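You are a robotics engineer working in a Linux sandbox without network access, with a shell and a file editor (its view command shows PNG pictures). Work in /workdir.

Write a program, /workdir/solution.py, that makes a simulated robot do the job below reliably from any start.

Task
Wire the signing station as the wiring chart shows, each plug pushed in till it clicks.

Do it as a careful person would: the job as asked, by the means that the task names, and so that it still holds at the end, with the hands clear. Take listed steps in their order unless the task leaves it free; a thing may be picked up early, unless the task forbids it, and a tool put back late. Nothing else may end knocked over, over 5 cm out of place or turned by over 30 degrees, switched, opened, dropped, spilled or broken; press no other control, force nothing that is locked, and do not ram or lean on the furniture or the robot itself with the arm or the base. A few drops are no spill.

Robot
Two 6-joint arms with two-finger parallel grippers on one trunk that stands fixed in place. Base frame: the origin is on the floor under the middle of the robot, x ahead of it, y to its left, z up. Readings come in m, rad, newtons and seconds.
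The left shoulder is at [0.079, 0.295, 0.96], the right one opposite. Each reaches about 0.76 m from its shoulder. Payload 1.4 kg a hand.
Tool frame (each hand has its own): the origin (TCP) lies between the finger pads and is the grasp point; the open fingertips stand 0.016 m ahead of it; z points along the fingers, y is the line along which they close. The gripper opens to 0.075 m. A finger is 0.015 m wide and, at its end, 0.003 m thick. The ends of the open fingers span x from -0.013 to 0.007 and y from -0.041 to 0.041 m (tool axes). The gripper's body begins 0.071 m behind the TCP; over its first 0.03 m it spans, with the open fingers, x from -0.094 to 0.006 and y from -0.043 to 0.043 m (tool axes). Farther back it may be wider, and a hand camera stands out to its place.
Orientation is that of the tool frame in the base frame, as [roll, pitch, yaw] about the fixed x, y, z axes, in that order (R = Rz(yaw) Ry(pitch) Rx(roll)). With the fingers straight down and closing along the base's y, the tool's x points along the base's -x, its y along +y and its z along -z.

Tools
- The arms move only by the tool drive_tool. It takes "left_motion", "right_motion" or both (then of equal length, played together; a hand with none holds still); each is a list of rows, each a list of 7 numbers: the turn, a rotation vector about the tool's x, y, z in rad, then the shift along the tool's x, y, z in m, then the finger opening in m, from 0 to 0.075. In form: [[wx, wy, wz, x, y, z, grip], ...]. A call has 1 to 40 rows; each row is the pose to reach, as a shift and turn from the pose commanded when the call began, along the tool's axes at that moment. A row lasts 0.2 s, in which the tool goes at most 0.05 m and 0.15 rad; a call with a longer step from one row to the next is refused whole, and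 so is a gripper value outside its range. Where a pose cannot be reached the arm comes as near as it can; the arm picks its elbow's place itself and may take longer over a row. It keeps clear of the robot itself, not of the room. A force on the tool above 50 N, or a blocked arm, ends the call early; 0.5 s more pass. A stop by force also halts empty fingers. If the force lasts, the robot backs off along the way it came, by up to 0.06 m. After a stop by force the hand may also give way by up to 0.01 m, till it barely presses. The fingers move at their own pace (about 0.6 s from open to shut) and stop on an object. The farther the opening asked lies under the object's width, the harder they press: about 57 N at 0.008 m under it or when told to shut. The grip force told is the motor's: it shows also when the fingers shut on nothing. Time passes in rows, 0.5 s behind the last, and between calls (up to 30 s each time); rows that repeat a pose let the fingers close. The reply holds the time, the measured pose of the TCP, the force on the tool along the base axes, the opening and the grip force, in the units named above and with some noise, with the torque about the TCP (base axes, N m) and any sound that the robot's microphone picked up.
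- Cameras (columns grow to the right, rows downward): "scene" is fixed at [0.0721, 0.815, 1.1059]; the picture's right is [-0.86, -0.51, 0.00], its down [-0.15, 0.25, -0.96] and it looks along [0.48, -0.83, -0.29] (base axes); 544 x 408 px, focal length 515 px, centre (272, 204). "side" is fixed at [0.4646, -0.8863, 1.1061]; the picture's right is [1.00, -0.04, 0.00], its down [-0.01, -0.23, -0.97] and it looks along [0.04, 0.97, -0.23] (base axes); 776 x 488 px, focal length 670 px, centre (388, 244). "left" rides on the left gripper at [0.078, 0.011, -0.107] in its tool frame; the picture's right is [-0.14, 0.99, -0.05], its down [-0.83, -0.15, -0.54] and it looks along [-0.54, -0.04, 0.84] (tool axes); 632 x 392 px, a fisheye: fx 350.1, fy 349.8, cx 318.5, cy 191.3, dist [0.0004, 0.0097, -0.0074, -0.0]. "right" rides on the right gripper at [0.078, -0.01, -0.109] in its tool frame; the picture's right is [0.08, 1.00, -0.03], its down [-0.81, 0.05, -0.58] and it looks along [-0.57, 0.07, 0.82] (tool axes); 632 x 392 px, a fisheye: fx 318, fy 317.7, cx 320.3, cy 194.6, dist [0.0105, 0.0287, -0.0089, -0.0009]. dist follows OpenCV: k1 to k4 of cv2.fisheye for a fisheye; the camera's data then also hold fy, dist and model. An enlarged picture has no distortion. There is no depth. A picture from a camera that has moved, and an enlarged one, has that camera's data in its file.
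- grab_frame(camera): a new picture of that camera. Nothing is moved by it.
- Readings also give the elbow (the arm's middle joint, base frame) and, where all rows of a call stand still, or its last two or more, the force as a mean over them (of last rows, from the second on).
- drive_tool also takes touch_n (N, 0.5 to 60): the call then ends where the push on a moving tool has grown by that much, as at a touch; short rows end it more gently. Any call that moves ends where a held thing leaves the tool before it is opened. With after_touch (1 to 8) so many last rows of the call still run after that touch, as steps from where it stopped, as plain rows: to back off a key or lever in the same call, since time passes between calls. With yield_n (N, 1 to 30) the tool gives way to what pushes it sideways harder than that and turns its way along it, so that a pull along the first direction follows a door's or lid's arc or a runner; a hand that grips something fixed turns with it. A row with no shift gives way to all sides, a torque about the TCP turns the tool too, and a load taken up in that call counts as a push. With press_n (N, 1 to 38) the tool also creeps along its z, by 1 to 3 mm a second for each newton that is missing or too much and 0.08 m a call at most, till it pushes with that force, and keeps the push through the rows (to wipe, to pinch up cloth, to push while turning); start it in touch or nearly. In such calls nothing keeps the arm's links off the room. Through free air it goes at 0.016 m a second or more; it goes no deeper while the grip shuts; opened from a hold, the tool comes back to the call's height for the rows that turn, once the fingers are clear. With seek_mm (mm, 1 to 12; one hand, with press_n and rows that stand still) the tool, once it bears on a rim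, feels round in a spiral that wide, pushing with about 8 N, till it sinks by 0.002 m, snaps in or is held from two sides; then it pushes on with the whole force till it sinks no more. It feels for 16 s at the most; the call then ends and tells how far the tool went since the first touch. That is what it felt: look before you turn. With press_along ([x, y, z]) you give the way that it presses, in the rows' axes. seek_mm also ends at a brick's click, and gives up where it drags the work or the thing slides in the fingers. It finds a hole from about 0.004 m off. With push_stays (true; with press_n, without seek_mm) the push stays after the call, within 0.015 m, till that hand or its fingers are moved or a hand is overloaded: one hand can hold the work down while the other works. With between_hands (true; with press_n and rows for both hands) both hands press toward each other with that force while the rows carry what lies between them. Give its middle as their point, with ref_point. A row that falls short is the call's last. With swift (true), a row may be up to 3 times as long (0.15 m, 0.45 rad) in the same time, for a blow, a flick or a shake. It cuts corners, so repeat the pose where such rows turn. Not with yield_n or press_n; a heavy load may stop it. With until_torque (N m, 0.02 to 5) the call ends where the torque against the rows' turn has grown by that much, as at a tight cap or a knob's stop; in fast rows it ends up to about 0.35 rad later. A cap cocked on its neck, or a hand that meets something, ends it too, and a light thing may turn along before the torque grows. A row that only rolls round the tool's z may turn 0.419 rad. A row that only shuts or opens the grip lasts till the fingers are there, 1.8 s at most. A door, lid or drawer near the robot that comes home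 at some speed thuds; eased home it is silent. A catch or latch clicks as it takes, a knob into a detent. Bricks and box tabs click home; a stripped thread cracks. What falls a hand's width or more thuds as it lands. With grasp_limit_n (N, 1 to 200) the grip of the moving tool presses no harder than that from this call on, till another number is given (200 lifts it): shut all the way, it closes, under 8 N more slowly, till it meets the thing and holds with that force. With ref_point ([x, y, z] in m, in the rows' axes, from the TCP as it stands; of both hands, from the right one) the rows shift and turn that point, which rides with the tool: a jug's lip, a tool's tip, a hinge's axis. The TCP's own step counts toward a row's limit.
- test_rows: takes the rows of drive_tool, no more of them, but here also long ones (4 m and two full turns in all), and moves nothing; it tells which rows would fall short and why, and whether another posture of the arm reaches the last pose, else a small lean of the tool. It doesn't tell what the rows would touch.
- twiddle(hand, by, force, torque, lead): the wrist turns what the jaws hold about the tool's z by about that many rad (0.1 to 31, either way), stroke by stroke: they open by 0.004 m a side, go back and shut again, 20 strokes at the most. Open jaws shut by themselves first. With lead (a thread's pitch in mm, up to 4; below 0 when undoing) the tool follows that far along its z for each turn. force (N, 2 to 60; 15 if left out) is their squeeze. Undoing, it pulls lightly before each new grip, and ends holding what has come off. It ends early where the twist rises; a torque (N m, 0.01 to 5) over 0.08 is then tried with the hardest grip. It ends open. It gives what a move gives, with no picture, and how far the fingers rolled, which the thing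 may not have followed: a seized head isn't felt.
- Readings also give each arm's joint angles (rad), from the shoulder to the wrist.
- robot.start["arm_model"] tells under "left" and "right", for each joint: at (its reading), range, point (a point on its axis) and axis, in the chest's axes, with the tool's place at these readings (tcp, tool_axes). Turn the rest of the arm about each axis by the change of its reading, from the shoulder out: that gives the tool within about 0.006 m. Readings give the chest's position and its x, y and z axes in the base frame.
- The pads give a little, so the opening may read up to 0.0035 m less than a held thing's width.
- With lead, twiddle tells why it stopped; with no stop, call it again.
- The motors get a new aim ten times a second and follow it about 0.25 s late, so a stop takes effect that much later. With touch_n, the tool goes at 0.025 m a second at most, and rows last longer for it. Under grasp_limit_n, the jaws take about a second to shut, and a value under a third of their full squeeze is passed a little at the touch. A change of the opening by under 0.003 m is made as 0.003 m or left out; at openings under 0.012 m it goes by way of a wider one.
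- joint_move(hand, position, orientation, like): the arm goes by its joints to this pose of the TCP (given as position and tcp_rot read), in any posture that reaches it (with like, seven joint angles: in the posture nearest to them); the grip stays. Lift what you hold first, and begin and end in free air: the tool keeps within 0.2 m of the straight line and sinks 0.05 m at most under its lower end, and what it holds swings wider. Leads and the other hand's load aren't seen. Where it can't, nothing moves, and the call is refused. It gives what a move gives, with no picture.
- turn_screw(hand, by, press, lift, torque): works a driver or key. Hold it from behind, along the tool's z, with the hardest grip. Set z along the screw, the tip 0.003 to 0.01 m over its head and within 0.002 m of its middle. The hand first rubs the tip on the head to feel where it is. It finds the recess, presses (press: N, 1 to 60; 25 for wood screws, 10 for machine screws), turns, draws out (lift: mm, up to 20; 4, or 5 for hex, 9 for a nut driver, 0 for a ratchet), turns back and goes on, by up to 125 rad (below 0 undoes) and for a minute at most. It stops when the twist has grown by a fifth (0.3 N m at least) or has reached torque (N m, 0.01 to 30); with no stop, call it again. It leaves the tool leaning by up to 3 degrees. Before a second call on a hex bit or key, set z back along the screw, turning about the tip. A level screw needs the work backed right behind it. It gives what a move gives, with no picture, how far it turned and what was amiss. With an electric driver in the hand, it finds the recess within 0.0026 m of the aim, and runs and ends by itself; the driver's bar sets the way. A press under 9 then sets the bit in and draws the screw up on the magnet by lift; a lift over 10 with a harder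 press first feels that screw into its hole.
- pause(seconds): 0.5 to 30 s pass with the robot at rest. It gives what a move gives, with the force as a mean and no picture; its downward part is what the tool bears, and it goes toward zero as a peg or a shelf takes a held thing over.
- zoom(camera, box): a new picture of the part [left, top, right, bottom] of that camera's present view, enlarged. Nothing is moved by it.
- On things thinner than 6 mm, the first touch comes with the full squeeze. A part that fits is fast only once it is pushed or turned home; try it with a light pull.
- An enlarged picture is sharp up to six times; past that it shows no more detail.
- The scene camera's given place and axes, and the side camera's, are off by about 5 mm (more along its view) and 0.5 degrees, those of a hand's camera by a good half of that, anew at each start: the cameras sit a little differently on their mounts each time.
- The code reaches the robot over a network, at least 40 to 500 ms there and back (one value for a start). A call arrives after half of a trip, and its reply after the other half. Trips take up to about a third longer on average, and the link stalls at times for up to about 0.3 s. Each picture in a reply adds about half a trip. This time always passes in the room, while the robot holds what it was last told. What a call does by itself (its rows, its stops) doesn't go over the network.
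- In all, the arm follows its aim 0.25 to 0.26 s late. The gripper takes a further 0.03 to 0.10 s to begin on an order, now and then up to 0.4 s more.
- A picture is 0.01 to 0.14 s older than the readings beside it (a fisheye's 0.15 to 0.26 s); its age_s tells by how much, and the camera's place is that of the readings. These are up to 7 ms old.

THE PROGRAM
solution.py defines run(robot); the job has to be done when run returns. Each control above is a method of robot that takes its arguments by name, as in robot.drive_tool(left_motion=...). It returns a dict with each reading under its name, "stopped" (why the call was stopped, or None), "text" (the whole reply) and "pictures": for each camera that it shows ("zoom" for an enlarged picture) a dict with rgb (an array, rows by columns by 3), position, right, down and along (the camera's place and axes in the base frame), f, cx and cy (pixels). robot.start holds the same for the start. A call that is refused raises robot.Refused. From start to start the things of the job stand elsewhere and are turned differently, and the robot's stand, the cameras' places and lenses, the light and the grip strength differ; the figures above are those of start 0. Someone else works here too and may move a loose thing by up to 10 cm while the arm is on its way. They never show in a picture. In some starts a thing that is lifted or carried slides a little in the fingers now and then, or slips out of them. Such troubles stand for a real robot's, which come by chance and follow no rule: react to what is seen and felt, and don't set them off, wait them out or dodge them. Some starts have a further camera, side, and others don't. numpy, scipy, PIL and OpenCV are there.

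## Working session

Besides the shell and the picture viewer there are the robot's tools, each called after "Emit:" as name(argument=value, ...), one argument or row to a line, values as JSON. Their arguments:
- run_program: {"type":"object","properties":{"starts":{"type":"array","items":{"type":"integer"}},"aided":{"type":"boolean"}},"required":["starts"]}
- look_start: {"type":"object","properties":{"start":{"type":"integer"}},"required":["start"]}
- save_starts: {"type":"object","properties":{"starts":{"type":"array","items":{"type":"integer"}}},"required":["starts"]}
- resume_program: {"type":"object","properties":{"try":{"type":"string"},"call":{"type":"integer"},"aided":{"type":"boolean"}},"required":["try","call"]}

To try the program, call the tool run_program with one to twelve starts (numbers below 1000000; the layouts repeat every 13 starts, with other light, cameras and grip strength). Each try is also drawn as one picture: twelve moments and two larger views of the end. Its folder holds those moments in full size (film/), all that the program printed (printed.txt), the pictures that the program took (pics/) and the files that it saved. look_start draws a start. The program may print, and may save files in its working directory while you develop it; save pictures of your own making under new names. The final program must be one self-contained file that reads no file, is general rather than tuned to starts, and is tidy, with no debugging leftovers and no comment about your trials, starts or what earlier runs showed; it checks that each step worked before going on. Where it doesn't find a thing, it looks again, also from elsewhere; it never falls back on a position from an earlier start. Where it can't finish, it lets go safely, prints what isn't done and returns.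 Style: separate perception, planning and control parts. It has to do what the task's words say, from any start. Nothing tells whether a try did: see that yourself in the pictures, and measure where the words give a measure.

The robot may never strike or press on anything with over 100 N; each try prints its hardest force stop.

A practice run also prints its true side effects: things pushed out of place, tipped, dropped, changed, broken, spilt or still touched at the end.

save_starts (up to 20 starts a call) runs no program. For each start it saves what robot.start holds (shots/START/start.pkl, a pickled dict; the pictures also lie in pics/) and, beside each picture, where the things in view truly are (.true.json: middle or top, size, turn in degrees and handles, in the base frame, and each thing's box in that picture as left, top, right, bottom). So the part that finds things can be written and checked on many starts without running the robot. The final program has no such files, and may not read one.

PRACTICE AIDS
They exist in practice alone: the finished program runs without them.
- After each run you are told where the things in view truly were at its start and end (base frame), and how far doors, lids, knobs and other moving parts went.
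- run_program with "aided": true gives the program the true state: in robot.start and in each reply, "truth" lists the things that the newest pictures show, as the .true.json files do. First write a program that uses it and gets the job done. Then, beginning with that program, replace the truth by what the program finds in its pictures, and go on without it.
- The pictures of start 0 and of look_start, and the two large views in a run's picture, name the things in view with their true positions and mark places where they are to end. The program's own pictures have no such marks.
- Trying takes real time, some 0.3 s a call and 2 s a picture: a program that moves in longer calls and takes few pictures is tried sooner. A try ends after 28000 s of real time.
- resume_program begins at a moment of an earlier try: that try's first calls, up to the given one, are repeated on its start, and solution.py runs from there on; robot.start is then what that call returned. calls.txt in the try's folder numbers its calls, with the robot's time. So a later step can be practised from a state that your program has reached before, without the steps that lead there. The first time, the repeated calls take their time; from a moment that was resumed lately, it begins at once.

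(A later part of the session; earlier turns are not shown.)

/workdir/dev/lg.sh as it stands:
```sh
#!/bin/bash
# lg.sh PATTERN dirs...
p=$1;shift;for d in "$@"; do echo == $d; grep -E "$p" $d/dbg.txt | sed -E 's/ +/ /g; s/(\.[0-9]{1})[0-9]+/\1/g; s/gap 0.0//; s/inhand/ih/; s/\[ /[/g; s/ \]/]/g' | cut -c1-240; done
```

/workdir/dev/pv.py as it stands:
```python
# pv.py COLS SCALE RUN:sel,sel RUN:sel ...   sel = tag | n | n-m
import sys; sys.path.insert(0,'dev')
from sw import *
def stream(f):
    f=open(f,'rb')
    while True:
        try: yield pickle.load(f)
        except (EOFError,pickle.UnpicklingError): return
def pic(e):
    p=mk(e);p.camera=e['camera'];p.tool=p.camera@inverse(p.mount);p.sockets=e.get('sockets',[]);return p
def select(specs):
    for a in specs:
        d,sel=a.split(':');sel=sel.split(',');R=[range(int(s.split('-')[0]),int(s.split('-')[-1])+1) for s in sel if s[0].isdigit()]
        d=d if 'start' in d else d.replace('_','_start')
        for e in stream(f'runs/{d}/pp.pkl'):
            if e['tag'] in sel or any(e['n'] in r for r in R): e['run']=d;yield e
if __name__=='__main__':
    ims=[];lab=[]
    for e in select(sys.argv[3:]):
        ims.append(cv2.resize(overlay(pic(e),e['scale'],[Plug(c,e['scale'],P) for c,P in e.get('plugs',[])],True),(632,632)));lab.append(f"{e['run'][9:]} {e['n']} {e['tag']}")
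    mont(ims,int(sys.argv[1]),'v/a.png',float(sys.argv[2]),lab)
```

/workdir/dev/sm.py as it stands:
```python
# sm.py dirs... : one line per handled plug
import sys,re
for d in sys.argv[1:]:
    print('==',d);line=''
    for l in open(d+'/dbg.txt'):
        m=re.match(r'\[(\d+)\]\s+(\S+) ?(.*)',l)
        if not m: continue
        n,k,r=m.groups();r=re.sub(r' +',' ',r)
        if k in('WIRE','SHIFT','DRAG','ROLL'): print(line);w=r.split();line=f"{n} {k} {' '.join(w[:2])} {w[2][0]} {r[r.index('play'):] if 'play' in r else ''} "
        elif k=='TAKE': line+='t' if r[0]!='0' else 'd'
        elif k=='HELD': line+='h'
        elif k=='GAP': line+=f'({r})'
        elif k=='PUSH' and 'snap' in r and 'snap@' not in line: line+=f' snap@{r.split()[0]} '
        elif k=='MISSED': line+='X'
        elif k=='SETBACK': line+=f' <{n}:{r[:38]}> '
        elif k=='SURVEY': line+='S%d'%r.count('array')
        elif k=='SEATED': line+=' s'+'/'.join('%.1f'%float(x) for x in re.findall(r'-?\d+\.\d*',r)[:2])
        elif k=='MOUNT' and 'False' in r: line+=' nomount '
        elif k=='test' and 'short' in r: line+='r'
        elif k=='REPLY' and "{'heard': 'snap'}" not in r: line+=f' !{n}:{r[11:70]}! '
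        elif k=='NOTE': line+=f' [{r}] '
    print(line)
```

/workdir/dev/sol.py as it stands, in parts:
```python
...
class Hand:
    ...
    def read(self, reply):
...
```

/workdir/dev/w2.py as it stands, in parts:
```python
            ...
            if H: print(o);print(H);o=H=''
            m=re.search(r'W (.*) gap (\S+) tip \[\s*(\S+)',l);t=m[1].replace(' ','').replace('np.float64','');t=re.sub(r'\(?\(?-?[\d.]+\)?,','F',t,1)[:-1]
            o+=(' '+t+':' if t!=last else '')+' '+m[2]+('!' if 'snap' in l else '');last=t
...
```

View /workdir/runs/022_start29/film.png

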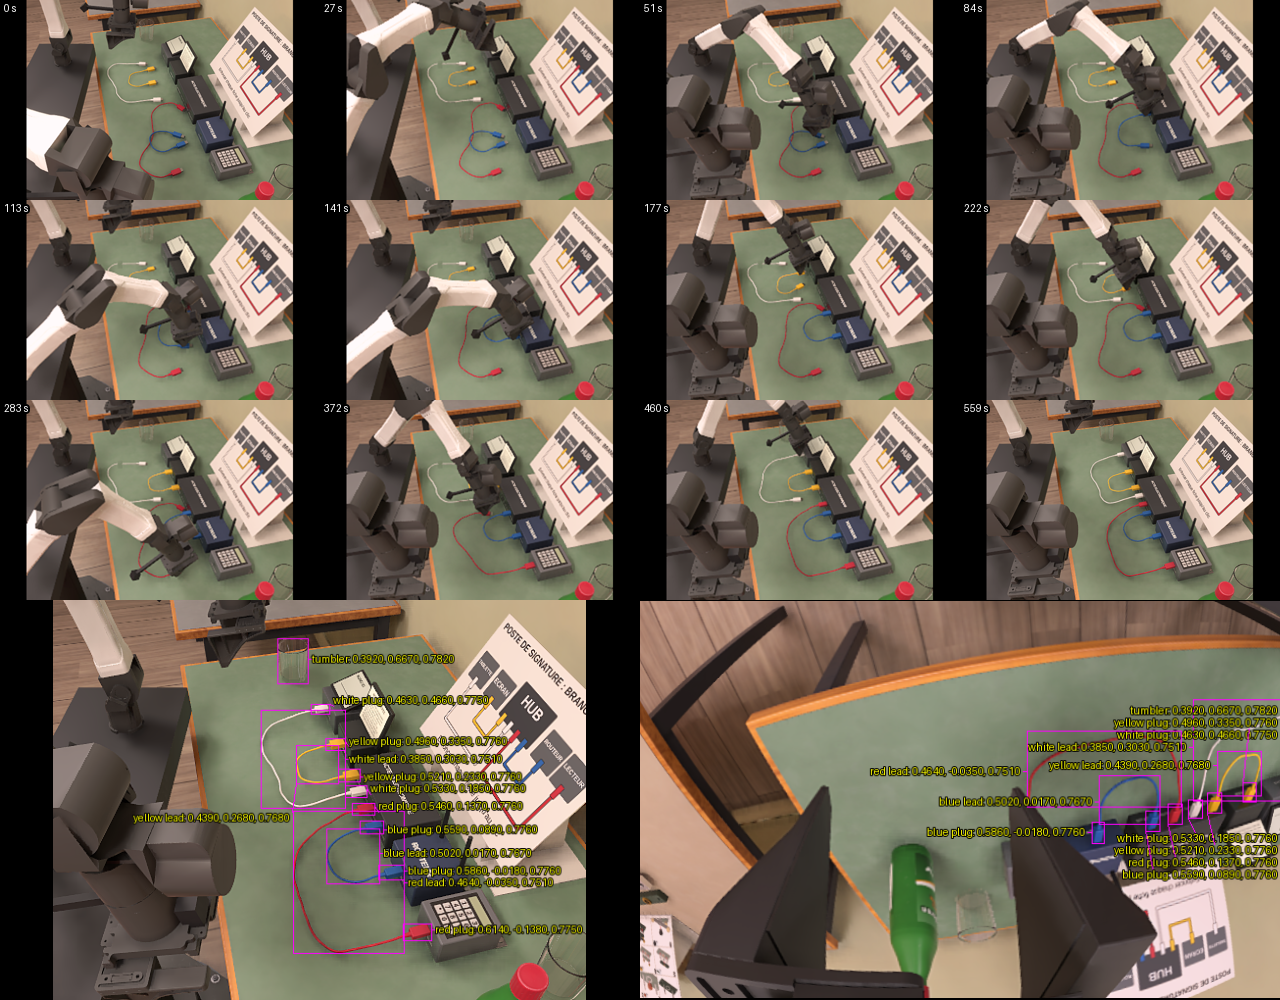

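Emit:
run_program(
  starts=[28,30,31,32,33,34,35,36,37,38],
)

```text
start 28: the program ran to its end; ended at 900 s after 471 calls; force stops 0; side effects: none; picture: runs/023_start28/film.png
truly, at the start (base frame, m): white lead middle [0.317, 0.135, 0.752]; white plug middle [0.321, -0.05, 0.755], turned -141.0 degrees; white plug middle [0.446, 0.152, 0.755], turned -144.0 degrees; yellow lead middle [0.361, 0.065, 0.752]; yellow plug middle [0.388, -0.006, 0.755], turned -113.0 degrees; yellow plug middle [0.429, 0.04, 0.755], turned -160.0 degrees; red lead middle [0.261, -0.211, 0.752]; red plug middle [0.43, -0.128, 0.755], turned -104.0 degrees; red plug middle [0.318, -0.387, 0.755], turned -130.0 degrees; blue lead middle [0.376, -0.233, 0.753]; blue plug middle [0.456, -0.243, 0.756], turned -135.0 degrees; blue plug middle [0.403, -0.325, 0.756], turned -147.0 degrees; tumbler middle [0.645, -0.429, 0.796], turned 89.0 degrees
truly, at the end (base frame, m): white lead middle [0.406, 0.061, 0.762]; white plug middle [0.475, -0.106, 0.787], turned -101.0 degrees; white plug middle [0.535, 0.179, 0.786], turned -101.0 degrees; yellow lead middle [0.428, 0.008, 0.779]; yellow plug middle [0.484, -0.06, 0.787], turned -101.0 degrees; yellow plug middle [0.507, 0.048, 0.786], turned -102.0 degrees; red lead middle [0.323, -0.27, 0.763]; red plug middle [0.465, -0.151, 0.786], turned -102.0 degrees; red plug middle [0.406, -0.43, 0.787], turned -102.0 degrees; blue lead middle [0.375, -0.24, 0.779]; blue plug middle [0.457, -0.197, 0.787], turned -102.0 degrees; blue plug middle [0.433, -0.31, 0.787], turned -102.0 degrees
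home [0, 1, 2, 3, 4, 5, 6, 7]

start 30: the program ran to its end; ended at 1972 s after 924 calls; force stops 0; side effects: none; picture: runs/023_start30/film.png
truly, at the start (base frame, m): white lead middle [0.271, 0.286, 0.749]; white plug middle [0.464, 0.259, 0.752], turned -60.0 degrees; white plug middle [0.296, 0.428, 0.752], turned -79.0 degrees; yellow lead middle [0.324, 0.274, 0.749]; yellow plug middle [0.404, 0.304, 0.752], turned -32.0 degrees; yellow plug middle [0.329, 0.36, 0.752], turned -39.0 degrees; red lead middle [0.297, -0.041, 0.749]; red plug middle [0.329, 0.098, 0.752], turned -94.0 degrees; red plug middle [0.485, -0.179, 0.752], turned -105.0 degrees; blue lead middle [0.385, 0.048, 0.749]; blue plug middle [0.456, 0.074, 0.753], turned -112.0 degrees; blue plug middle [0.46, 0.015, 0.753], turned -75.0 degrees; oven cleaner can middle [0.559, -0.354, 0.854], turned -18.0 degrees
truly, at the end (base frame, m): white lead middle [0.364, 0.293, 0.76]; white plug middle [0.509, 0.178, 0.785], turned -78.0 degrees; white plug middle [0.449, 0.463, 0.784], turned -78.0 degrees; yellow lead middle [0.421, 0.255, 0.776]; yellow plug middle [0.499, 0.226, 0.785], turned -78.0 degrees; yellow plug middle [0.476, 0.33, 0.785], turned -77.0 degrees; red lead middle [0.436, -0.036, 0.761]; red plug middle [0.519, 0.13, 0.785], turned -78.0 degrees; red plug middle [0.578, -0.147, 0.785], turned -77.0 degrees; blue lead middle [0.471, 0.013, 0.778]; blue plug middle [0.531, 0.083, 0.785], turned -78.0 degrees; blue plug middle [0.554, -0.026, 0.785], turned -77.0 degrees; oven cleaner can middle [0.559, -0.354, 0.854], turned -18.0 degrees; vacuum flask middle [0.625, 0.572, 0.879], turned 99.0 degrees
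home [0, 1, 3, 4, 5, 6, 7]

start 31: the program ran to its end; ended at 1702 s after 1627 calls; force stops 0; side effects: none; picture: runs/023_start31/film.png
truly, at the start (base frame, m): white lead middle [0.445, 0.165, 0.751]; white plug middle [0.458, 0.0, 0.754], turned -120.0 degrees; white plug middle [0.544, 0.257, 0.754], turned -109.0 degrees; yellow lead middle [0.337, 0.107, 0.752]; yellow plug middle [0.363, 0.023, 0.755], turned -145.0 degrees; yellow plug middle [0.414, 0.085, 0.755], turned -136.0 degrees; red lead middle [0.252, -0.175, 0.751]; red plug middle [0.442, -0.093, 0.754], turned -102.0 degrees; red plug middle [0.262, -0.369, 0.754], turned -131.0 degrees; blue lead middle [0.348, -0.242, 0.752]; blue plug middle [0.422, -0.291, 0.756], turned -162.0 degrees; blue plug middle [0.339, -0.325, 0.756], turned -143.0 degrees
truly, at the end (base frame, m): white lead middle [0.457, 0.096, 0.765]; white plug middle [0.494, -0.089, 0.788], turned -104.0 degrees; white plug middle [0.561, 0.194, 0.787], turned -103.0 degrees; yellow lead middle [0.47, -0.017, 0.787]; yellow plug middle [0.504, -0.043, 0.787], turned -99.0 degrees; yellow plug middle [0.529, 0.061, 0.788], turned -99.0 degrees; red lead middle [0.338, -0.244, 0.764]; red plug middle [0.483, -0.136, 0.788], turned -103.0 degrees; red plug middle [0.418, -0.413, 0.788], turned -104.0 degrees; blue lead middle [0.39, -0.222, 0.78]; blue plug middle [0.474, -0.184, 0.788], turned -103.0 degrees; blue plug middle [0.448, -0.293, 0.788], turned -103.0 degrees
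home [0, 1, 2, 3, 4, 5, 6, 7]

start 32: the program ran to its end; ended at 634 s after 335 calls; force stops 0; side effects: none; picture: runs/023_start32/film.png
truly, at the start (base frame, m): white lead middle [0.211, 0.267, 0.736]; white plug middle [0.337, 0.157, 0.739], turned -68.0 degrees; white plug middle [0.31, 0.381, 0.739], turned -119.0 degrees; yellow lead middle [0.339, 0.265, 0.737]; yellow plug middle [0.416, 0.251, 0.74], turned -63.0 degrees; yellow plug middle [0.402, 0.304, 0.74], turned -99.0 degrees; red lead middle [0.323, -0.102, 0.736]; red plug middle [0.39, 0.048, 0.739], turned -80.0 degrees; red plug middle [0.492, -0.182, 0.739], turned -74.0 degrees; blue lead middle [0.371, -0.074, 0.737]; blue plug middle [0.42, -0.001, 0.741], turned -81.0 degrees; blue plug middle [0.461, -0.103, 0.741], turned -72.0 degrees; cream cleaner middle [0.475, 0.645, 0.841], turned -36.0 degrees
truly, at the end (base frame, m): white lead middle [0.348, 0.271, 0.749]; white plug middle [0.485, 0.147, 0.774], turned -82.0 degrees; white plug middle [0.444, 0.434, 0.774], turned -82.0 degrees; yellow lead middle [0.399, 0.238, 0.767]; yellow plug middle [0.478, 0.196, 0.774], turned -82.0 degrees; yellow plug middle [0.463, 0.3, 0.774], turned -82.0 degrees; red lead middle [0.396, -0.059, 0.749]; red plug middle [0.492, 0.098, 0.773], turned -82.0 degrees; red plug middle [0.53, -0.183, 0.773], turned -81.0 degrees; blue lead middle [0.436, -0.018, 0.765]; blue plug middle [0.501, 0.048, 0.774], turned -82.0 degrees; blue plug middle [0.516, -0.061, 0.773], turned -81.0 degrees; cream cleaner middle [0.475, 0.645, 0.841], turned -36.0 degrees
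home [0, 1, 2, 3, 4, 5, 6, 7]

start 33: the program ran to its end; ended at 589 s after 329 calls; force stops 0; side effects: none; picture: runs/023_start33/film.png
truly, at the start (base frame, m): white lead middle [0.323, 0.365, 0.747]; white plug middle [0.342, 0.18, 0.75], turned -115.0 degrees; white plug middle [0.484, 0.409, 0.75], turned -151.0 degrees; yellow lead middle [0.356, 0.307, 0.747]; yellow plug middle [0.398, 0.236, 0.75], turned -109.0 degrees; yellow plug middle [0.447, 0.326, 0.75], turned -110.0 degrees; red lead middle [0.307, -0.072, 0.747]; red plug middle [0.402, 0.119, 0.75], turned -61.0 degrees; red plug middle [0.415, -0.158, 0.75], turned -47.0 degrees; blue lead middle [0.351, 0.026, 0.748]; blue plug middle [0.443, 0.037, 0.751], turned -121.0 degrees; blue plug middle [0.384, -0.06, 0.751], turned -120.0 degrees
truly, at the end (base frame, m): white lead middle [0.375, 0.285, 0.758]; white plug middle [0.507, 0.157, 0.782], turned -84.0 degrees; white plug middle [0.478, 0.447, 0.783], turned -84.0 degrees; yellow lead middle [0.426, 0.252, 0.776]; yellow plug middle [0.502, 0.205, 0.783], turned -85.0 degrees; yellow plug middle [0.491, 0.313, 0.783], turned -84.0 degrees; red lead middle [0.409, -0.039, 0.76]; red plug middle [0.512, 0.11, 0.783], turned -85.0 degrees; red plug middle [0.54, -0.173, 0.783], turned -84.0 degrees; blue lead middle [0.452, -0.001, 0.776]; blue plug middle [0.518, 0.063, 0.783], turned -84.0 degrees; blue plug middle [0.529, -0.05, 0.783], turned -84.0 degrees
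home [0, 1, 2, 3, 4, 5, 6, 7]

start 34: the program ran to its end; ended at 502 s after 303 calls; force stops 0; side effects: none; picture: runs/023_start34/film.png
truly, at the start (base frame, m): white lead middle [0.273, 0.195, 0.746]; white plug middle [0.438, 0.116, 0.748], turned -88.0 degrees; white plug middle [0.348, 0.34, 0.748], turned -77.0 degrees; yellow lead middle [0.371, 0.151, 0.746]; yellow plug middle [0.419, 0.058, 0.749], turned -122.0 degrees; yellow plug middle [0.45, 0.205, 0.749], turned -97.0 degrees; red lead middle [0.262, -0.156, 0.745]; red plug middle [0.318, -0.012, 0.748], turned -78.0 degrees; red plug middle [0.44, -0.217, 0.748], turned -70.0 degrees; blue lead middle [0.359, -0.125, 0.746]; blue plug middle [0.443, -0.079, 0.75], turned -96.0 degrees; blue plug middle [0.419, -0.195, 0.75], turned -100.0 degrees; vacuum flask middle [0.494, 0.53, 0.875], turned -61.0 degrees
truly, at the end (base frame, m): white lead middle [0.373, 0.178, 0.756]; white plug middle [0.497, 0.043, 0.781], turned -86.0 degrees; white plug middle [0.476, 0.333, 0.781], turned -86.0 degrees; yellow lead middle [0.418, 0.14, 0.773]; yellow plug middle [0.493, 0.091, 0.781], turned -86.0 degrees; yellow plug middle [0.485, 0.198, 0.781], turned -86.0 degrees; red lead middle [0.395, -0.157, 0.758]; red plug middle [0.5, -0.005, 0.781], turned -85.0 degrees; red plug middle [0.52, -0.288, 0.781], turned -86.0 degrees; blue lead middle [0.437, -0.114, 0.775]; blue plug middle [0.506, -0.053, 0.781], turned -86.0 degrees; blue plug middle [0.513, -0.166, 0.781], turned -85.0 degrees; vacuum flask middle [0.494, 0.53, 0.875], turned -61.0 degrees
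home [0, 1, 2, 3, 4, 5, 6, 7]

start 35: the program ran to its end; ended at 685 s after 327 calls; force stops 0; side effects: none; picture: runs/023_start35/film.png
truly, at the start (base frame, m): white lead middle [0.317, 0.118, 0.744]; white plug middle [0.382, -0.064, 0.747], turned -98.0 degrees; white plug middle [0.452, 0.302, 0.747], turned -73.0 degrees; yellow lead middle [0.372, 0.038, 0.745]; yellow plug middle [0.467, 0.008, 0.748], turned -97.0 degrees; yellow plug middle [0.418, 0.069, 0.748], turned -98.0 degrees; red lead middle [0.216, -0.222, 0.744]; red plug middle [0.351, -0.131, 0.747], turned -103.0 degrees; red plug middle [0.321, -0.378, 0.747], turned -123.0 degrees; blue lead middle [0.314, -0.202, 0.745]; blue plug middle [0.386, -0.166, 0.749], turned -108.0 degrees; blue plug middle [0.383, -0.276, 0.749], turned -114.0 degrees; wiring chart middle [0.729, -0.175, 0.908], turned -98.0 degrees; toilet cleaner bottle middle [0.618, -0.555, 0.875], turned -61.0 degrees
truly, at the end (base frame, m): white lead middle [0.376, 0.099, 0.755]; white plug middle [0.476, -0.06, 0.779], turned -95.0 degrees; white plug middle [0.507, 0.23, 0.779], turned -96.0 degrees; yellow lead middle [0.418, 0.051, 0.773]; yellow plug middle [0.482, -0.012, 0.78], turned -96.0 degrees; yellow plug middle [0.492, 0.096, 0.78], turned -96.0 degrees; red lead middle [0.343, -0.241, 0.756]; red plug middle [0.472, -0.106, 0.78], turned -96.0 degrees; red plug middle [0.442, -0.389, 0.78], turned -96.0 degrees; blue lead middle [0.391, -0.204, 0.773]; blue plug middle [0.469, -0.154, 0.78], turned -96.0 degrees; blue plug middle [0.457, -0.267, 0.78], turned -95.0 degrees
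home [0, 1, 2, 3, 4, 5, 6, 7]

start 36: the program ran to its end; ended at 1058 s after 622 calls; force stops 0; side effects: none; picture: runs/023_start36/film.png
truly, at the start (base frame, m): white lead middle [0.276, 0.159, 0.741]; white plug middle [0.412, 0.004, 0.744], turned -105.0 degrees; white plug middle [0.378, 0.267, 0.744], turned -114.0 degrees; yellow lead middle [0.279, 0.124, 0.742]; yellow plug middle [0.363, 0.09, 0.745], turned -86.0 degrees; yellow plug middle [0.33, 0.203, 0.745], turned -61.0 degrees; red lead middle [0.245, -0.234, 0.741]; red plug middle [0.306, -0.074, 0.744], turned -111.0 degrees; red plug middle [0.381, -0.426, 0.744], turned -120.0 degrees; blue lead middle [0.338, -0.209, 0.742]; blue plug middle [0.405, -0.176, 0.746], turned -120.0 degrees; blue plug middle [0.41, -0.243, 0.746], turned -67.0 degrees; wiring chart middle [0.747, -0.064, 0.898], turned -89.0 degrees
truly, at the end (base frame, m): white lead middle [0.362, 0.112, 0.753]; white plug middle [0.48, -0.032, 0.777], turned -90.0 degrees; white plug middle [0.479, 0.259, 0.777], turned -90.0 degrees; yellow lead middle [0.423, 0.048, 0.773]; yellow plug middle [0.478, 0.019, 0.777], turned -94.0 degrees; yellow plug middle [0.478, 0.122, 0.778], turned -86.0 degrees; red lead middle [0.364, -0.238, 0.755]; red plug middle [0.479, -0.081, 0.779], turned -89.0 degrees; red plug middle [0.48, -0.365, 0.777], turned -89.0 degrees; blue lead middle [0.408, -0.187, 0.77]; blue plug middle [0.482, -0.129, 0.778], turned -91.0 degrees; blue plug middle [0.481, -0.242, 0.778], turned -89.0 degrees
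home [0, 1, 2, 3, 4, 5, 6, 7]

start 37: the program ran to its end; ended at 558 s after 333 calls; force stops 0; side effects: none; picture: runs/023_start37/film.png
truly, at the start (base frame, m): white lead middle [0.224, 0.285, 0.735]; white plug middle [0.321, 0.134, 0.738], turned -87.0 degrees; white plug middle [0.353, 0.381, 0.738], turned -122.0 degrees; yellow lead middle [0.329, 0.278, 0.735]; yellow plug middle [0.399, 0.244, 0.739], turned -86.0 degrees; yellow plug middle [0.406, 0.33, 0.739], turned -76.0 degrees; red lead middle [0.275, -0.13, 0.735]; red plug middle [0.35, 0.028, 0.738], turned -76.0 degrees; red plug middle [0.428, -0.241, 0.738], turned -62.0 degrees; blue lead middle [0.364, -0.083, 0.736]; blue plug middle [0.397, 0.01, 0.74], turned -49.0 degrees; blue plug middle [0.435, -0.075, 0.74], turned -26.0 degrees; wiring chart middle [0.715, 0.211, 0.893], turned -74.0 degrees
truly, at the end (base frame, m): white lead middle [0.307, 0.284, 0.747]; white plug middle [0.449, 0.159, 0.772], turned -81.0 degrees; white plug middle [0.402, 0.444, 0.773], turned -80.0 degrees; yellow lead middle [0.362, 0.247, 0.765]; yellow plug middle [0.441, 0.209, 0.773], turned -81.0 degrees; yellow plug middle [0.424, 0.311, 0.773], turned -80.0 degrees; red lead middle [0.364, -0.041, 0.748]; red plug middle [0.458, 0.108, 0.773], turned -80.0 degrees; red plug middle [0.504, -0.171, 0.773], turned -79.0 degrees; blue lead middle [0.403, -0.006, 0.764]; blue plug middle [0.467, 0.059, 0.773], turned -81.0 degrees; blue plug middle [0.486, -0.049, 0.773], turned -79.0 degrees
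home [0, 1, 2, 3, 4, 5, 6, 7]

start 38: the program ran to its end; ended at 516 s after 293 calls; force stops 0; side effects: none; picture: runs/023_start38/film.png
truly, at the start (base frame, m): white lead middle [0.296, 0.126, 0.741]; white plug middle [0.451, 0.019, 0.743], turned -69.0 degrees; white plug middle [0.379, 0.277, 0.743], turned -66.0 degrees; yellow lead middle [0.356, 0.146, 0.741]; yellow plug middle [0.426, 0.115, 0.744], turned -72.0 degrees; yellow plug middle [0.426, 0.197, 0.744], turned -90.0 degrees; red lead middle [0.304, -0.139, 0.741]; red plug middle [0.415, -0.018, 0.743], turned -101.0 degrees; red plug middle [0.441, -0.269, 0.743], turned -94.0 degrees; blue lead middle [0.362, -0.167, 0.741]; blue plug middle [0.373, -0.088, 0.745], turned -51.0 degrees; blue plug middle [0.461, -0.152, 0.745], turned -62.0 degrees
truly, at the end (base frame, m): white lead middle [0.393, 0.187, 0.752]; white plug middle [0.521, 0.036, 0.776], turned -85.0 degrees; white plug middle [0.492, 0.326, 0.776], turned -84.0 degrees; yellow lead middle [0.441, 0.129, 0.772]; yellow plug middle [0.516, 0.083, 0.777], turned -84.0 degrees; yellow plug middle [0.505, 0.192, 0.776], turned -84.0 degrees; red lead middle [0.422, -0.167, 0.753]; red plug middle [0.526, -0.011, 0.776], turned -84.0 degrees; red plug middle [0.553, -0.294, 0.776], turned -85.0 degrees; blue lead middle [0.466, -0.123, 0.769]; blue plug middle [0.532, -0.057, 0.776], turned -84.0 degrees; blue plug middle [0.543, -0.171, 0.776], turned -84.0 degrees
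home [0, 1, 2, 3, 4, 5, 6, 7]
```

```bash
cd /workdir && cp -r dev/src dev/src_023 && python - <<'E'
s=open('dev/sm.py').read()
s=s.replace("""line+=' s'+'/'.join('%.1f'%float(x) for x in re.findall(r'-?\\d+\\.\\d*',r)[:2])""","""line+=' s'+''.join('%.1f'%float(x) for x in re.findall(r'-?\\d+\\.\\d*',r)[1:2])""")
s=s.replace("print(line)","out(line)").replace("import sys,re","""import sys,re
ALL='-a' in sys.argv
if ALL: sys.argv.remove('-a')
def out(l):
    l=re.sub(r'([htr])\\1{3,}',lambda m:m.group(1)+str(len(m.group(0))),l).replace('play ','p').replace('cost ','c')
    if ALL or re.search(r'X|<|!|SHIFT|snap@(?!s0)|h\\d\\d',l) or 'snap' not in l: print(l)""")
open('dev/sm.py','w').write(s)
E
python dev/sm.py runs/023_*
```

```text
== runs/023_start28
S2
19 WIRE blue 6 r p8.0 c-0.8 ttdd(-0.7)hh <32:the plug sits badly in the fingers> S2
41 WIRE blue 5 r p8.0 c-0.8 ttd(-0.7)h9Xhhh snap@w1 h s0.3S1
94 WIRE blue 6 r p8.0 c-0.8 ttd(-0.7)h6 snap@w1 h s0.1S2
168 WIRE yellow 2 r p8.0 c-0.8 ttd(-0.9)h7XhhhXh5 snap@s0 h s-0.1S2
338 WIRE white 3 r p8.0 c-0.8 ttd(-0.7)h8Xh8Xh6Xh5Xh9 snap@s0 h s-0.3 s-0.1 s-0.8 s-0.5 s-0.3 s-0.7 s0.1 s0.5 s0.7
== runs/023_start30
S2
90 WIRE yellow 1 l p8.0 c-0.8 ttd(-0.6)h6 snap@s0 h s0.4S1 <122:no yellow plug can be reached> S1 <125:no yellow plug can be reached> S1
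129 SHIFT yellow 0 l p4.0 c3.2 [-0.033 0.141] [-0.085 0.031] (1.9)S1
142 SHIFT yellow 0 l p8.0 c-0.5 [-0.075 0.085] [-0.095 0.113] (1.7)S0S0S1
278 WIRE white 3 l p8.0 c1.7 ttdd(1.4) <288:the fingers have not closed on the plu> S2r13
307 WIRE white 3 l p8.0 c1.7 ttd(1.7) <315:the fingers have not closed on the plu> S1S1S1S0S2r13
342 WIRE white 3 l p8.0 c1.7 ttd(1.4) <350:the fingers have not closed on the plu> S1S1S1S0S2r18
382 SHIFT white 0 l p8.0 c0.5 [-0.173 0.313] [-0.085 0.315] (2.4)S1S2
432 WIRE white 3 l p8.0 c1.7 t6 <446:the plug is no longer where it lay> S0S1
453 WIRE white 3 l p8.0 c1.7 tttd(1.7) <463:the fingers have not closed on the plu> S0S0S0S0S0 <478:no loose white plug is seen> S0S0S0S0S0 <491:no loose white plug is seen> S0S0S0S0S0 <504:no loose white plug is seen> S0S0S0S0S0 <517:no loose white plug is seen> S0S0S0S0S0 <530:no loose white plug is seen> S0S0S0S0S0 <543:no loose white plug is seen>  s-0.1 s-0.9 s-5.2 s-5.5 s-5.1 s s s s s s s-0.3 s0.0 s-0.5 s-0.2 s-5.2 s-5.4 s-5.2
577 WIRE again 2 l p8.0 c-0.8 ttd(-0.6)h s-1.1 <609:the plug has not clicked home>  s-1.1
613 WIRE again 2 l p8.0 c-0.8 ttd(-0.6)h s-0.9 <645:the plug has not clicked home>  s-0.7
649 WIRE again 2 l p8.0 c-0.8 ttd(-0.6)h s-0.7 <681:the plug has not clicked home>  s-0.5
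685 WIRE again 2 l p8.0 c-0.8 ttd(-0.6)h s-0.6 <717:the plug has not clicked home>  s-0.5
721 WIRE again 2 l p8.0 c-0.8 ttd(-0.6)h s-0.4 <753:the plug has not clicked home>  s-0.3
757 WIRE again 2 l p8.0 c-0.8 ttd(-0.6)h s-0.2 <789:the plug has not clicked home>  s-0.4
793 WIRE again 2 l p8.0 c-0.8 ttd(-0.6)h s-0.1 <825:the plug has not clicked home>  s-0.2
829 WIRE again 2 l p8.0 c-0.8 ttd(-0.6)h s-0.2 <861:the plug has not clicked home> S1
865 SHIFT white 0 l p8.0 c2.3 [-0.037 0.069] [-0.085 0.024] (1.9)S1
== runs/023_start31
S2
19 WIRE blue 5 r p8.0 c-0.8 ttd(-0.4)h7 snap@w1 h s0.3S1
179 SHIFT yellow 0 r p8.0 c1.9 [-0.154 0.074] [-0.085 0.053] (1.2)S1r
226 WIRE red 4 r p8.0 c-0.8 ttd(-0.5)h6Xh6 snap@s0 h s-0.1S1r118 <394:no red plug can be reached> S1r36
434 SHIFT red 0 r p8.0 c0.5 [-0.177 -0.303] [-0.085 -0.307]  !435:{'right hand out of reach, approached as far as the arm can!  <435:the arm does not reach> S1r120 <559:no red plug can be reached> S1r94 <656:no red plug can be reached> S1r104 <763:no red plug can be reached> S1r108 <874:no red plug can be reached> S1r118 <995:no red plug can be reached> S1r94 <1092:no red plug can be reached> S2
1131 WIRE white 3 r p8.0 c1.7 tttd(-0.9)h13Xh30Xh10 <1258:the plug does not go in> S1r
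1268 WIRE white 3 r p8.0 c-0.5 t4dd(-0.5)h11Xh10Xh21 s s s s s s s s <1410:the plug has not clicked home> S0S0S0S0S1
1525 SHIFT red 0 r p8.0 c0.5 [-0.176 -0.303] [-0.085 -0.307]  !1526:{'right hand out of reach, approached as far as the arm can!  <1526:the arm does not reach> S1r36
1567 SHIFT red 0 r p8.0 c0.5 [-0.177 -0.302] [-0.085 -0.307] (2.3)S1
== runs/023_start32
S2r
202 WIRE red 7 r p8.0 c-0.8 ttd(-0.9)h9 snap@s4 h s-1.0S2
== runs/023_start33
S2r
87 WIRE yellow 1 l p8.0 c-0.8 ttd(-0.8)h10 snap@s0 h s0.4S1
128 WIRE yellow 2 l p8.0 c-0.8 ttd(-0.8)h6 snap@w1 h s-0.1S2
165 WIRE red 4 l p8.0 c-0.8 ttd(-0.6)h6 snap@w1 h s0.1S1
270 SHIFT white 0 l p8.0 c-0.2 [-0.017 0.27 ] [-0.085 0.315] (1.5)S1
== runs/023_start34
S2
== runs/023_start35
 nomount S2
86 WIRE yellow 1 l p8.0 c-0.8 tttd(-1.0)h6 snap@s0 h s-0.3S1 <120:no yellow plug can be reached> S1 <123:no yellow plug can be reached> S1
== runs/023_start36
S2
19 WIRE blue 5 r p8.0 c-0.8 ttd(-0.7)h6 snap@w1 h s0.6S1
54 WIRE blue 6 r p8.0 c-0.8 ttd(-0.7)h4 snap@w2 h s-0.3S2
121 WIRE yellow 2 l p1.5 c5.4 tttd(-1.2)h6 snap@w1 h s-0.5S2rr
204 WIRE red 4 r p8.0 c0.2 t !207:{'right hand out of reach, approached as far as the arm can!  <207:the arm does not reach> S1r19
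231 WIRE red 4 r p8.0 c0.8 ttd(-1.0)h7Xh4 snap@s0 h s1.1S2
319 WIRE white 3 r p5.8 c-0.8 ttd(-1.0)h52 <430:the plug does not go in> S1r
440 WIRE white 3 r p4.8 c-0.8 tttdd(-1.0)h8Xh9Xh17Xh10X <563:the plug does not go in> S1r
== runs/023_start37
S2r
85 WIRE yellow 2 l p8.0 c-0.8 ttd(-0.8)h6Xh4Xhhh snap@s0 h s-0.1S1
== runs/023_start38
S2
19 WIRE blue 5 r p8.0 c-0.8 ttd(-0.5)h5 snap@w1 h s0.7S1
52 WIRE blue 6 r p8.0 c-0.8 ttd(-0.8)h5 snap@w1 h s0.2S2
```

```bash
cd /workdir && export OMP_NUM_THREADS=1 OPENBLAS_NUM_THREADS=1; dev/lg.sh '^\[3(2[5-9]|[3-5][0-9])\]' runs/023_start36 | sed -E 's/\[0\.5 -0.*//' | cut -c1-170; python dev/pv.py 3 0.66 023_36:332-343
```

```text
== runs/023_start36
[325] look right False 0/0/6 m0.0 [] [0.4 -0.0 0.7 0.0 1.0]
[325] TAKE 0 1.0 miss [3.4 4.7 1.0] at [-88.1 61.2 7.3] [-1.0 1.2 -12.6] [0.1 -0.1 1.4]
[326] GAP -1.0
[328] look right True 42/48/64 m0.2 [] [0.4 -0.0 0.7 0.0 1.0]
[328] HELD 1.0 tip [-62.0 -13.7 -14.7] rpy [0.7 1.1 -13.2] ih [-4.4 -0.1 -0.9 0.1 0.8 -0.1] kin [-61.7 -13.2 -14.3] F [0.1 0.3 -2.4]
[330] look right True 34/37/67 m0.1 [] [0.4 -0.0 0.7 0.0 1.0]
[330] HELD 0.8 tip [-32.4 11.9 1.0] rpy [1.8 0.4 1.4] ih [-4.4 -0.0 -0.7 0.0 -0.0 -0.0] kin [-32.0 12.0 1.4] F [-1.5 1.5 1.3]
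[332] look right True 27/29/63 m0.3 [] [0.4 -0.0 0.7 0.0 1.0]
[332] HELD 0.9 tip [-18.3 12.8 -4.4] rpy [1.2 3.0 2.0] ih [-4.5 -0.0 -0.9 0.0 0.4 -0.1] kin [-17.7 13.0 -3.7] F [-5.9 -0.7 1.7]
[334] look right True 27/28/62 m0.5 [] [0.4 -0.0 0.7 0.0 1.0]
[334] HELD 0.9 tip [-14.7 11.7 -5.6] rpy [1.5 2.4 1.6] ih [-4.5 -0.1 -0.9 0.0 0.5 -0.1] kin [-13.9 11.9 -4.8] F [-7.7 0.9 0.6]
[336] look right True 29/30/62 m0.5 [] [0.4 -0.0 0.7 0.0 1.0]
[336] HELD 0.9 tip [-14.1 11.5 -4.3] rpy [1.6 2.2 1.7] ih [-4.6 -0.1 -0.9 0.0 0.5 -0.1] kin [-13.2 11.7 -3.4] F [-8.5 2.1 0.8]
[338] look right True 28/28/62 m0.6 [] [0.4 -0.0 0.7 0.0 1.0]
[338] HELD 0.9 tip [-13.3 10.9 -4.7] rpy [1.8 1.9 1.4] ih [-4.6 -0.1 -0.8 0.0 0.5 -0.1] kin [-12.3 11.2 -3.8] F [-9.4 1.9 1.]
[340] look right True 32/33/66 m0.8 [] [0.4 -0.0 0.7 0.0 1.0]
[340] HELD 0.9 tip [-12.8 10.4 -3.5] rpy [1.5 1.6 1.5] ih [-4.7 -0.1 -0.8 0.0 0.5 -0.1] kin [-11.8 10.7 -2.5] F [-9.0 3.0 -0.1]
[342] look right True 30/31/65 m0.9 [] [0.4 -0.0 0.7 0.0 1.0]
[342] HELD 0.9 tip [-12.3 9.8 -4.0] rpy [1.4 1.8 1.2] ih [-4.7 -0.1 -0.8 0.0 0.4 -0.1] kin [-11.1 10.2 -2.8] F [-10.6 4.1 0.7]
[344] look right True 33/35/65 m1.0 [] [0.4 -0.0 0.7 0.0 1.0]
[344] HELD 0.9 tip [-11.7 9.1 -3.6] rpy [1.7 1.7 1.6] ih [-4.8 -0.1 -0.7 0.0 0.5 -0.1] kin [-10.5 9.5 -2.4] F [-11.1 4.0 1.]
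[346] look right True 28/30/64 m1.0 [] [0.4 -0.0 0.7 0.0 1.0]
[346] HELD 0.9 tip [-11.6 8.9 -4.0] rpy [1.5 2.0 1.2] ih [-4.8 -0.1 -0.7 0.0 0.4 -0.1] kin [-10.3 9.3 -2.8] F [-11.8 4.2 -0.1]
[348] look right True 33/34/64 m1.0 [] [0.4 -0.0 0.7 0.0 1.0]
[348] HELD 0.9 tip [-10.8 8.9 -3.9] rpy [1.6 1.8 1.3] ih [-4.9 -0.1 -0.7 0.0 0.6 -0.1] kin [-9.6 9.2 -2.6] F [-12.2 4.5 -0.7]
[350] look right True 31/32/64 m1.5 [] [0.4 -0.0 0.7 0.0 1.0]
[350] HELD 0.9 tip [-10.2 8.7 -4.7] rpy [1.2 2.1 1.3] ih [-4.9 -0.1 -0.7 0.0 0.6 -0.1] kin [-8.7 9.1 -3.2] F [-12.4 4.8 0.5]
[352] look right True 28/29/62 m0.0 [] [0.4 -0.0 0.7 0.0 1.0]
[352] HELD 0.9 tip [-16.4 12.6 -3.8] rpy [1.1 1.7 1.9] ih [-4.9 -0.1 -0.6 0.0 0.6 -0.0] kin [-16.3 12.6 -3.8] F [-6.8 -0.8 -0.1]
[354] look right True 29/30/62 m0.0 [] [0.4 -0.0 0.7 0.0 1.0]
[354] HELD 0.9 tip [-14.8 11.5 -4.3] rpy [1.5 2.2 1.7] ih [-5.0 -0.1 -0.7 0.0 0.6 -0.1] kin [-14.5 11.6 -4.0] F [-7.7 1.5 0.]
[356] look right True 29/30/63 m0.2 [] [0.4 -0.0 0.7 0.0 1.0]
[356] HELD 0.9 tip [-14.1 10.8 -4.0] rpy [1.5 2.5 1.6] ih [-5.0 -0.1 -0.6 0.0 0.6 -0.0] kin [-13.6 10.9 -3.5] F [-8.2 1.0 -0.4]
[358] look right True 30/31/66 m0.3 [] [0.4 -0.0 0.7 0.0 1.0]
[358] HELD 0.9 tip [-13.3 10.6 -2.9] rpy [1.6 2.5 1.6] ih [-5.0 -0.1 -0.6 0.0 0.7 -0.1] kin [-12.6 10.8 -2.1] F [-8.6 2.5 0.]
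```

View /workdir/v/a.png

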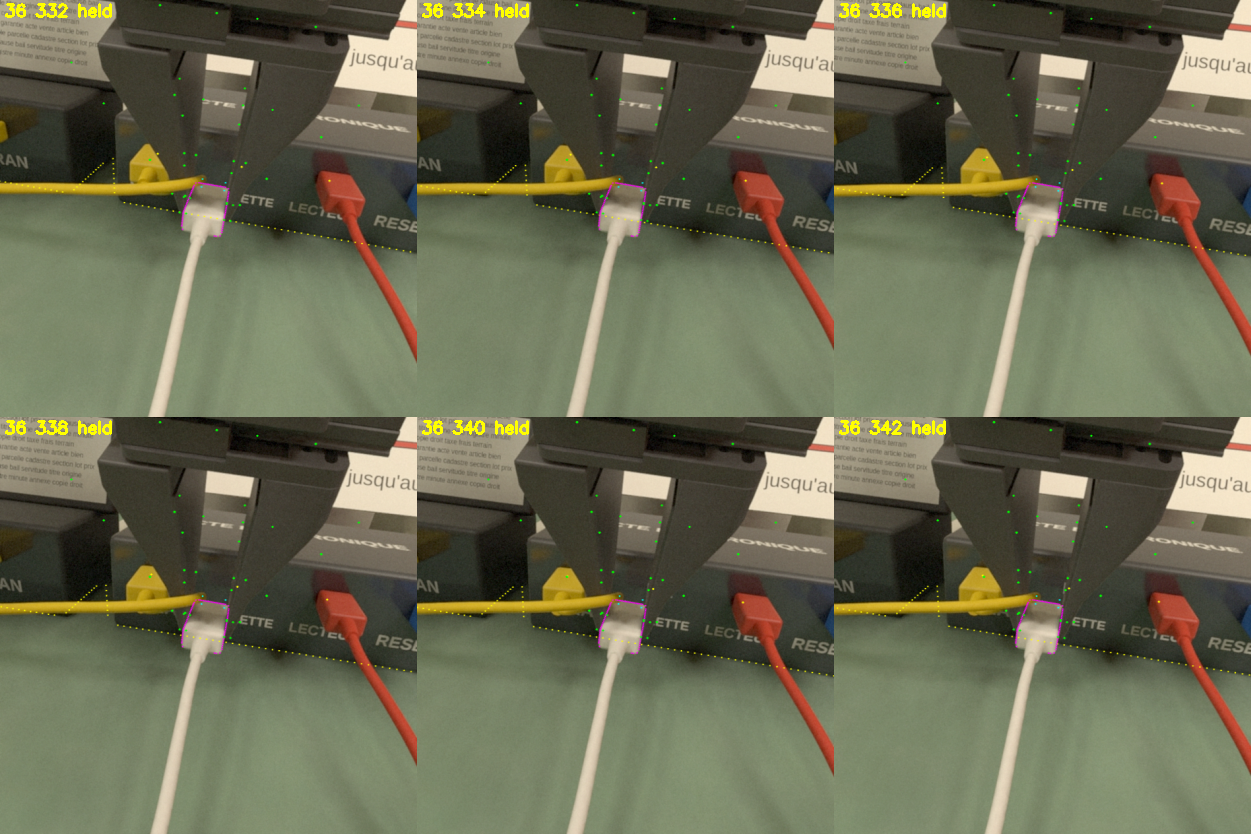

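```bash
cd /workdir && export OMP_NUM_THREADS=1 OPENBLAS_NUM_THREADS=1; for s in 36 31 30 35; do grep -E 'SURVEY yellow|(WIRE|SHIFT) yellow' runs/023_start$s/dbg.txt | sed 's/array//g; s/np.float64//g' | cut -c1-150; echo; done; python dev/pv.py 4 0.5 023_36:82-87,118-121 023_31:85-90,119-124,160-179 023_30:120-122 023_35:118-120
```

```text
[87] SURVEY yellow [(([-0.132,  0.148]), (0.07)), (([-0.164,  0.261]), (0.5))] 5
[88] WIRE yellow 1 left [-0.164  0.261  0.005] play 8.0 cost -0.8
[120] SURVEY yellow [(([-0.053,  0.079]), (-0.33))] 4
[121] WIRE yellow 2 left [-0.053  0.079  0.005] play 1.5 cost 5.4

[91] SURVEY yellow [(([-0.169,  0.103]), (-0.72)), (([-0.133,  0.175]), (-0.56))] 5
[92] WIRE yellow 1 left [-0.133  0.175  0.004] play 8.0 cost -0.8
[123] SURVEY yellow [(([-0.154,  0.074]), (-1.47))] 4
[179] SHIFT yellow 0 right [-0.154  0.074  0.005] play 8.0 cost 1.9 [-0.154  0.074] [-0.085  0.053]
[191] SURVEY yellow [(([-0.112,  0.093]), (-0.38))] 4
[193] WIRE yellow 2 right [-0.112  0.093  0.005] play 8.0 cost 1.7

[89] SURVEY yellow [(([-0.154,  0.242]), (0.68)), (([-0.092,  0.171]), (0.78))] 5
[90] WIRE yellow 1 left [-0.154  0.242  0.005] play 8.0 cost -0.8
[122] SURVEY yellow [(([-0.04 ,  0.135]), (-2.52))] 3
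[125] SURVEY yellow [(([-0.04 ,  0.135]), (-2.53))] 3
[128] SURVEY yellow [(([-0.033,  0.141]), (0.63))] 5
[129] SHIFT yellow 0 left [-0.033  0.141  0.005] play 4.0 cost 3.2 [-0.033  0.141] [-0.085  0.031]
[141] SURVEY yellow [(([-0.075,  0.085]), (-0.18))] 5
[142] SHIFT yellow 0 left [-0.075  0.085  0.005] play 8.0 cost -0.5 [-0.075  0.085] [-0.095  0.113]
[154] SURVEY yellow [] 2
[156] SURVEY yellow [] 2
[158] SURVEY yellow [(([-0.067,  0.108]), (0.16))] 3
[159] WIRE yellow 2 left [-0.067  0.108  0.005] play 8.0 cost -0.8

[85] SURVEY yellow [(([-0.087,  0.146]), (-0.03)), (([-0.032,  0.09 ]), (-0.03))] 5
[86] WIRE yellow 1 left [-0.087  0.146  0.005] play 8.0 cost -0.8
[120] SURVEY yellow [(([-0.035,  0.095]), (2.88))] 4
[123] SURVEY yellow [(([-0.035,  0.095]), (2.89))] 4
[126] SURVEY yellow [(([-0.025,  0.091]), (-0.31))] 5
[127] WIRE yellow 2 left [-0.025  0.091  0.005] play 8.0 cost -0.8
```

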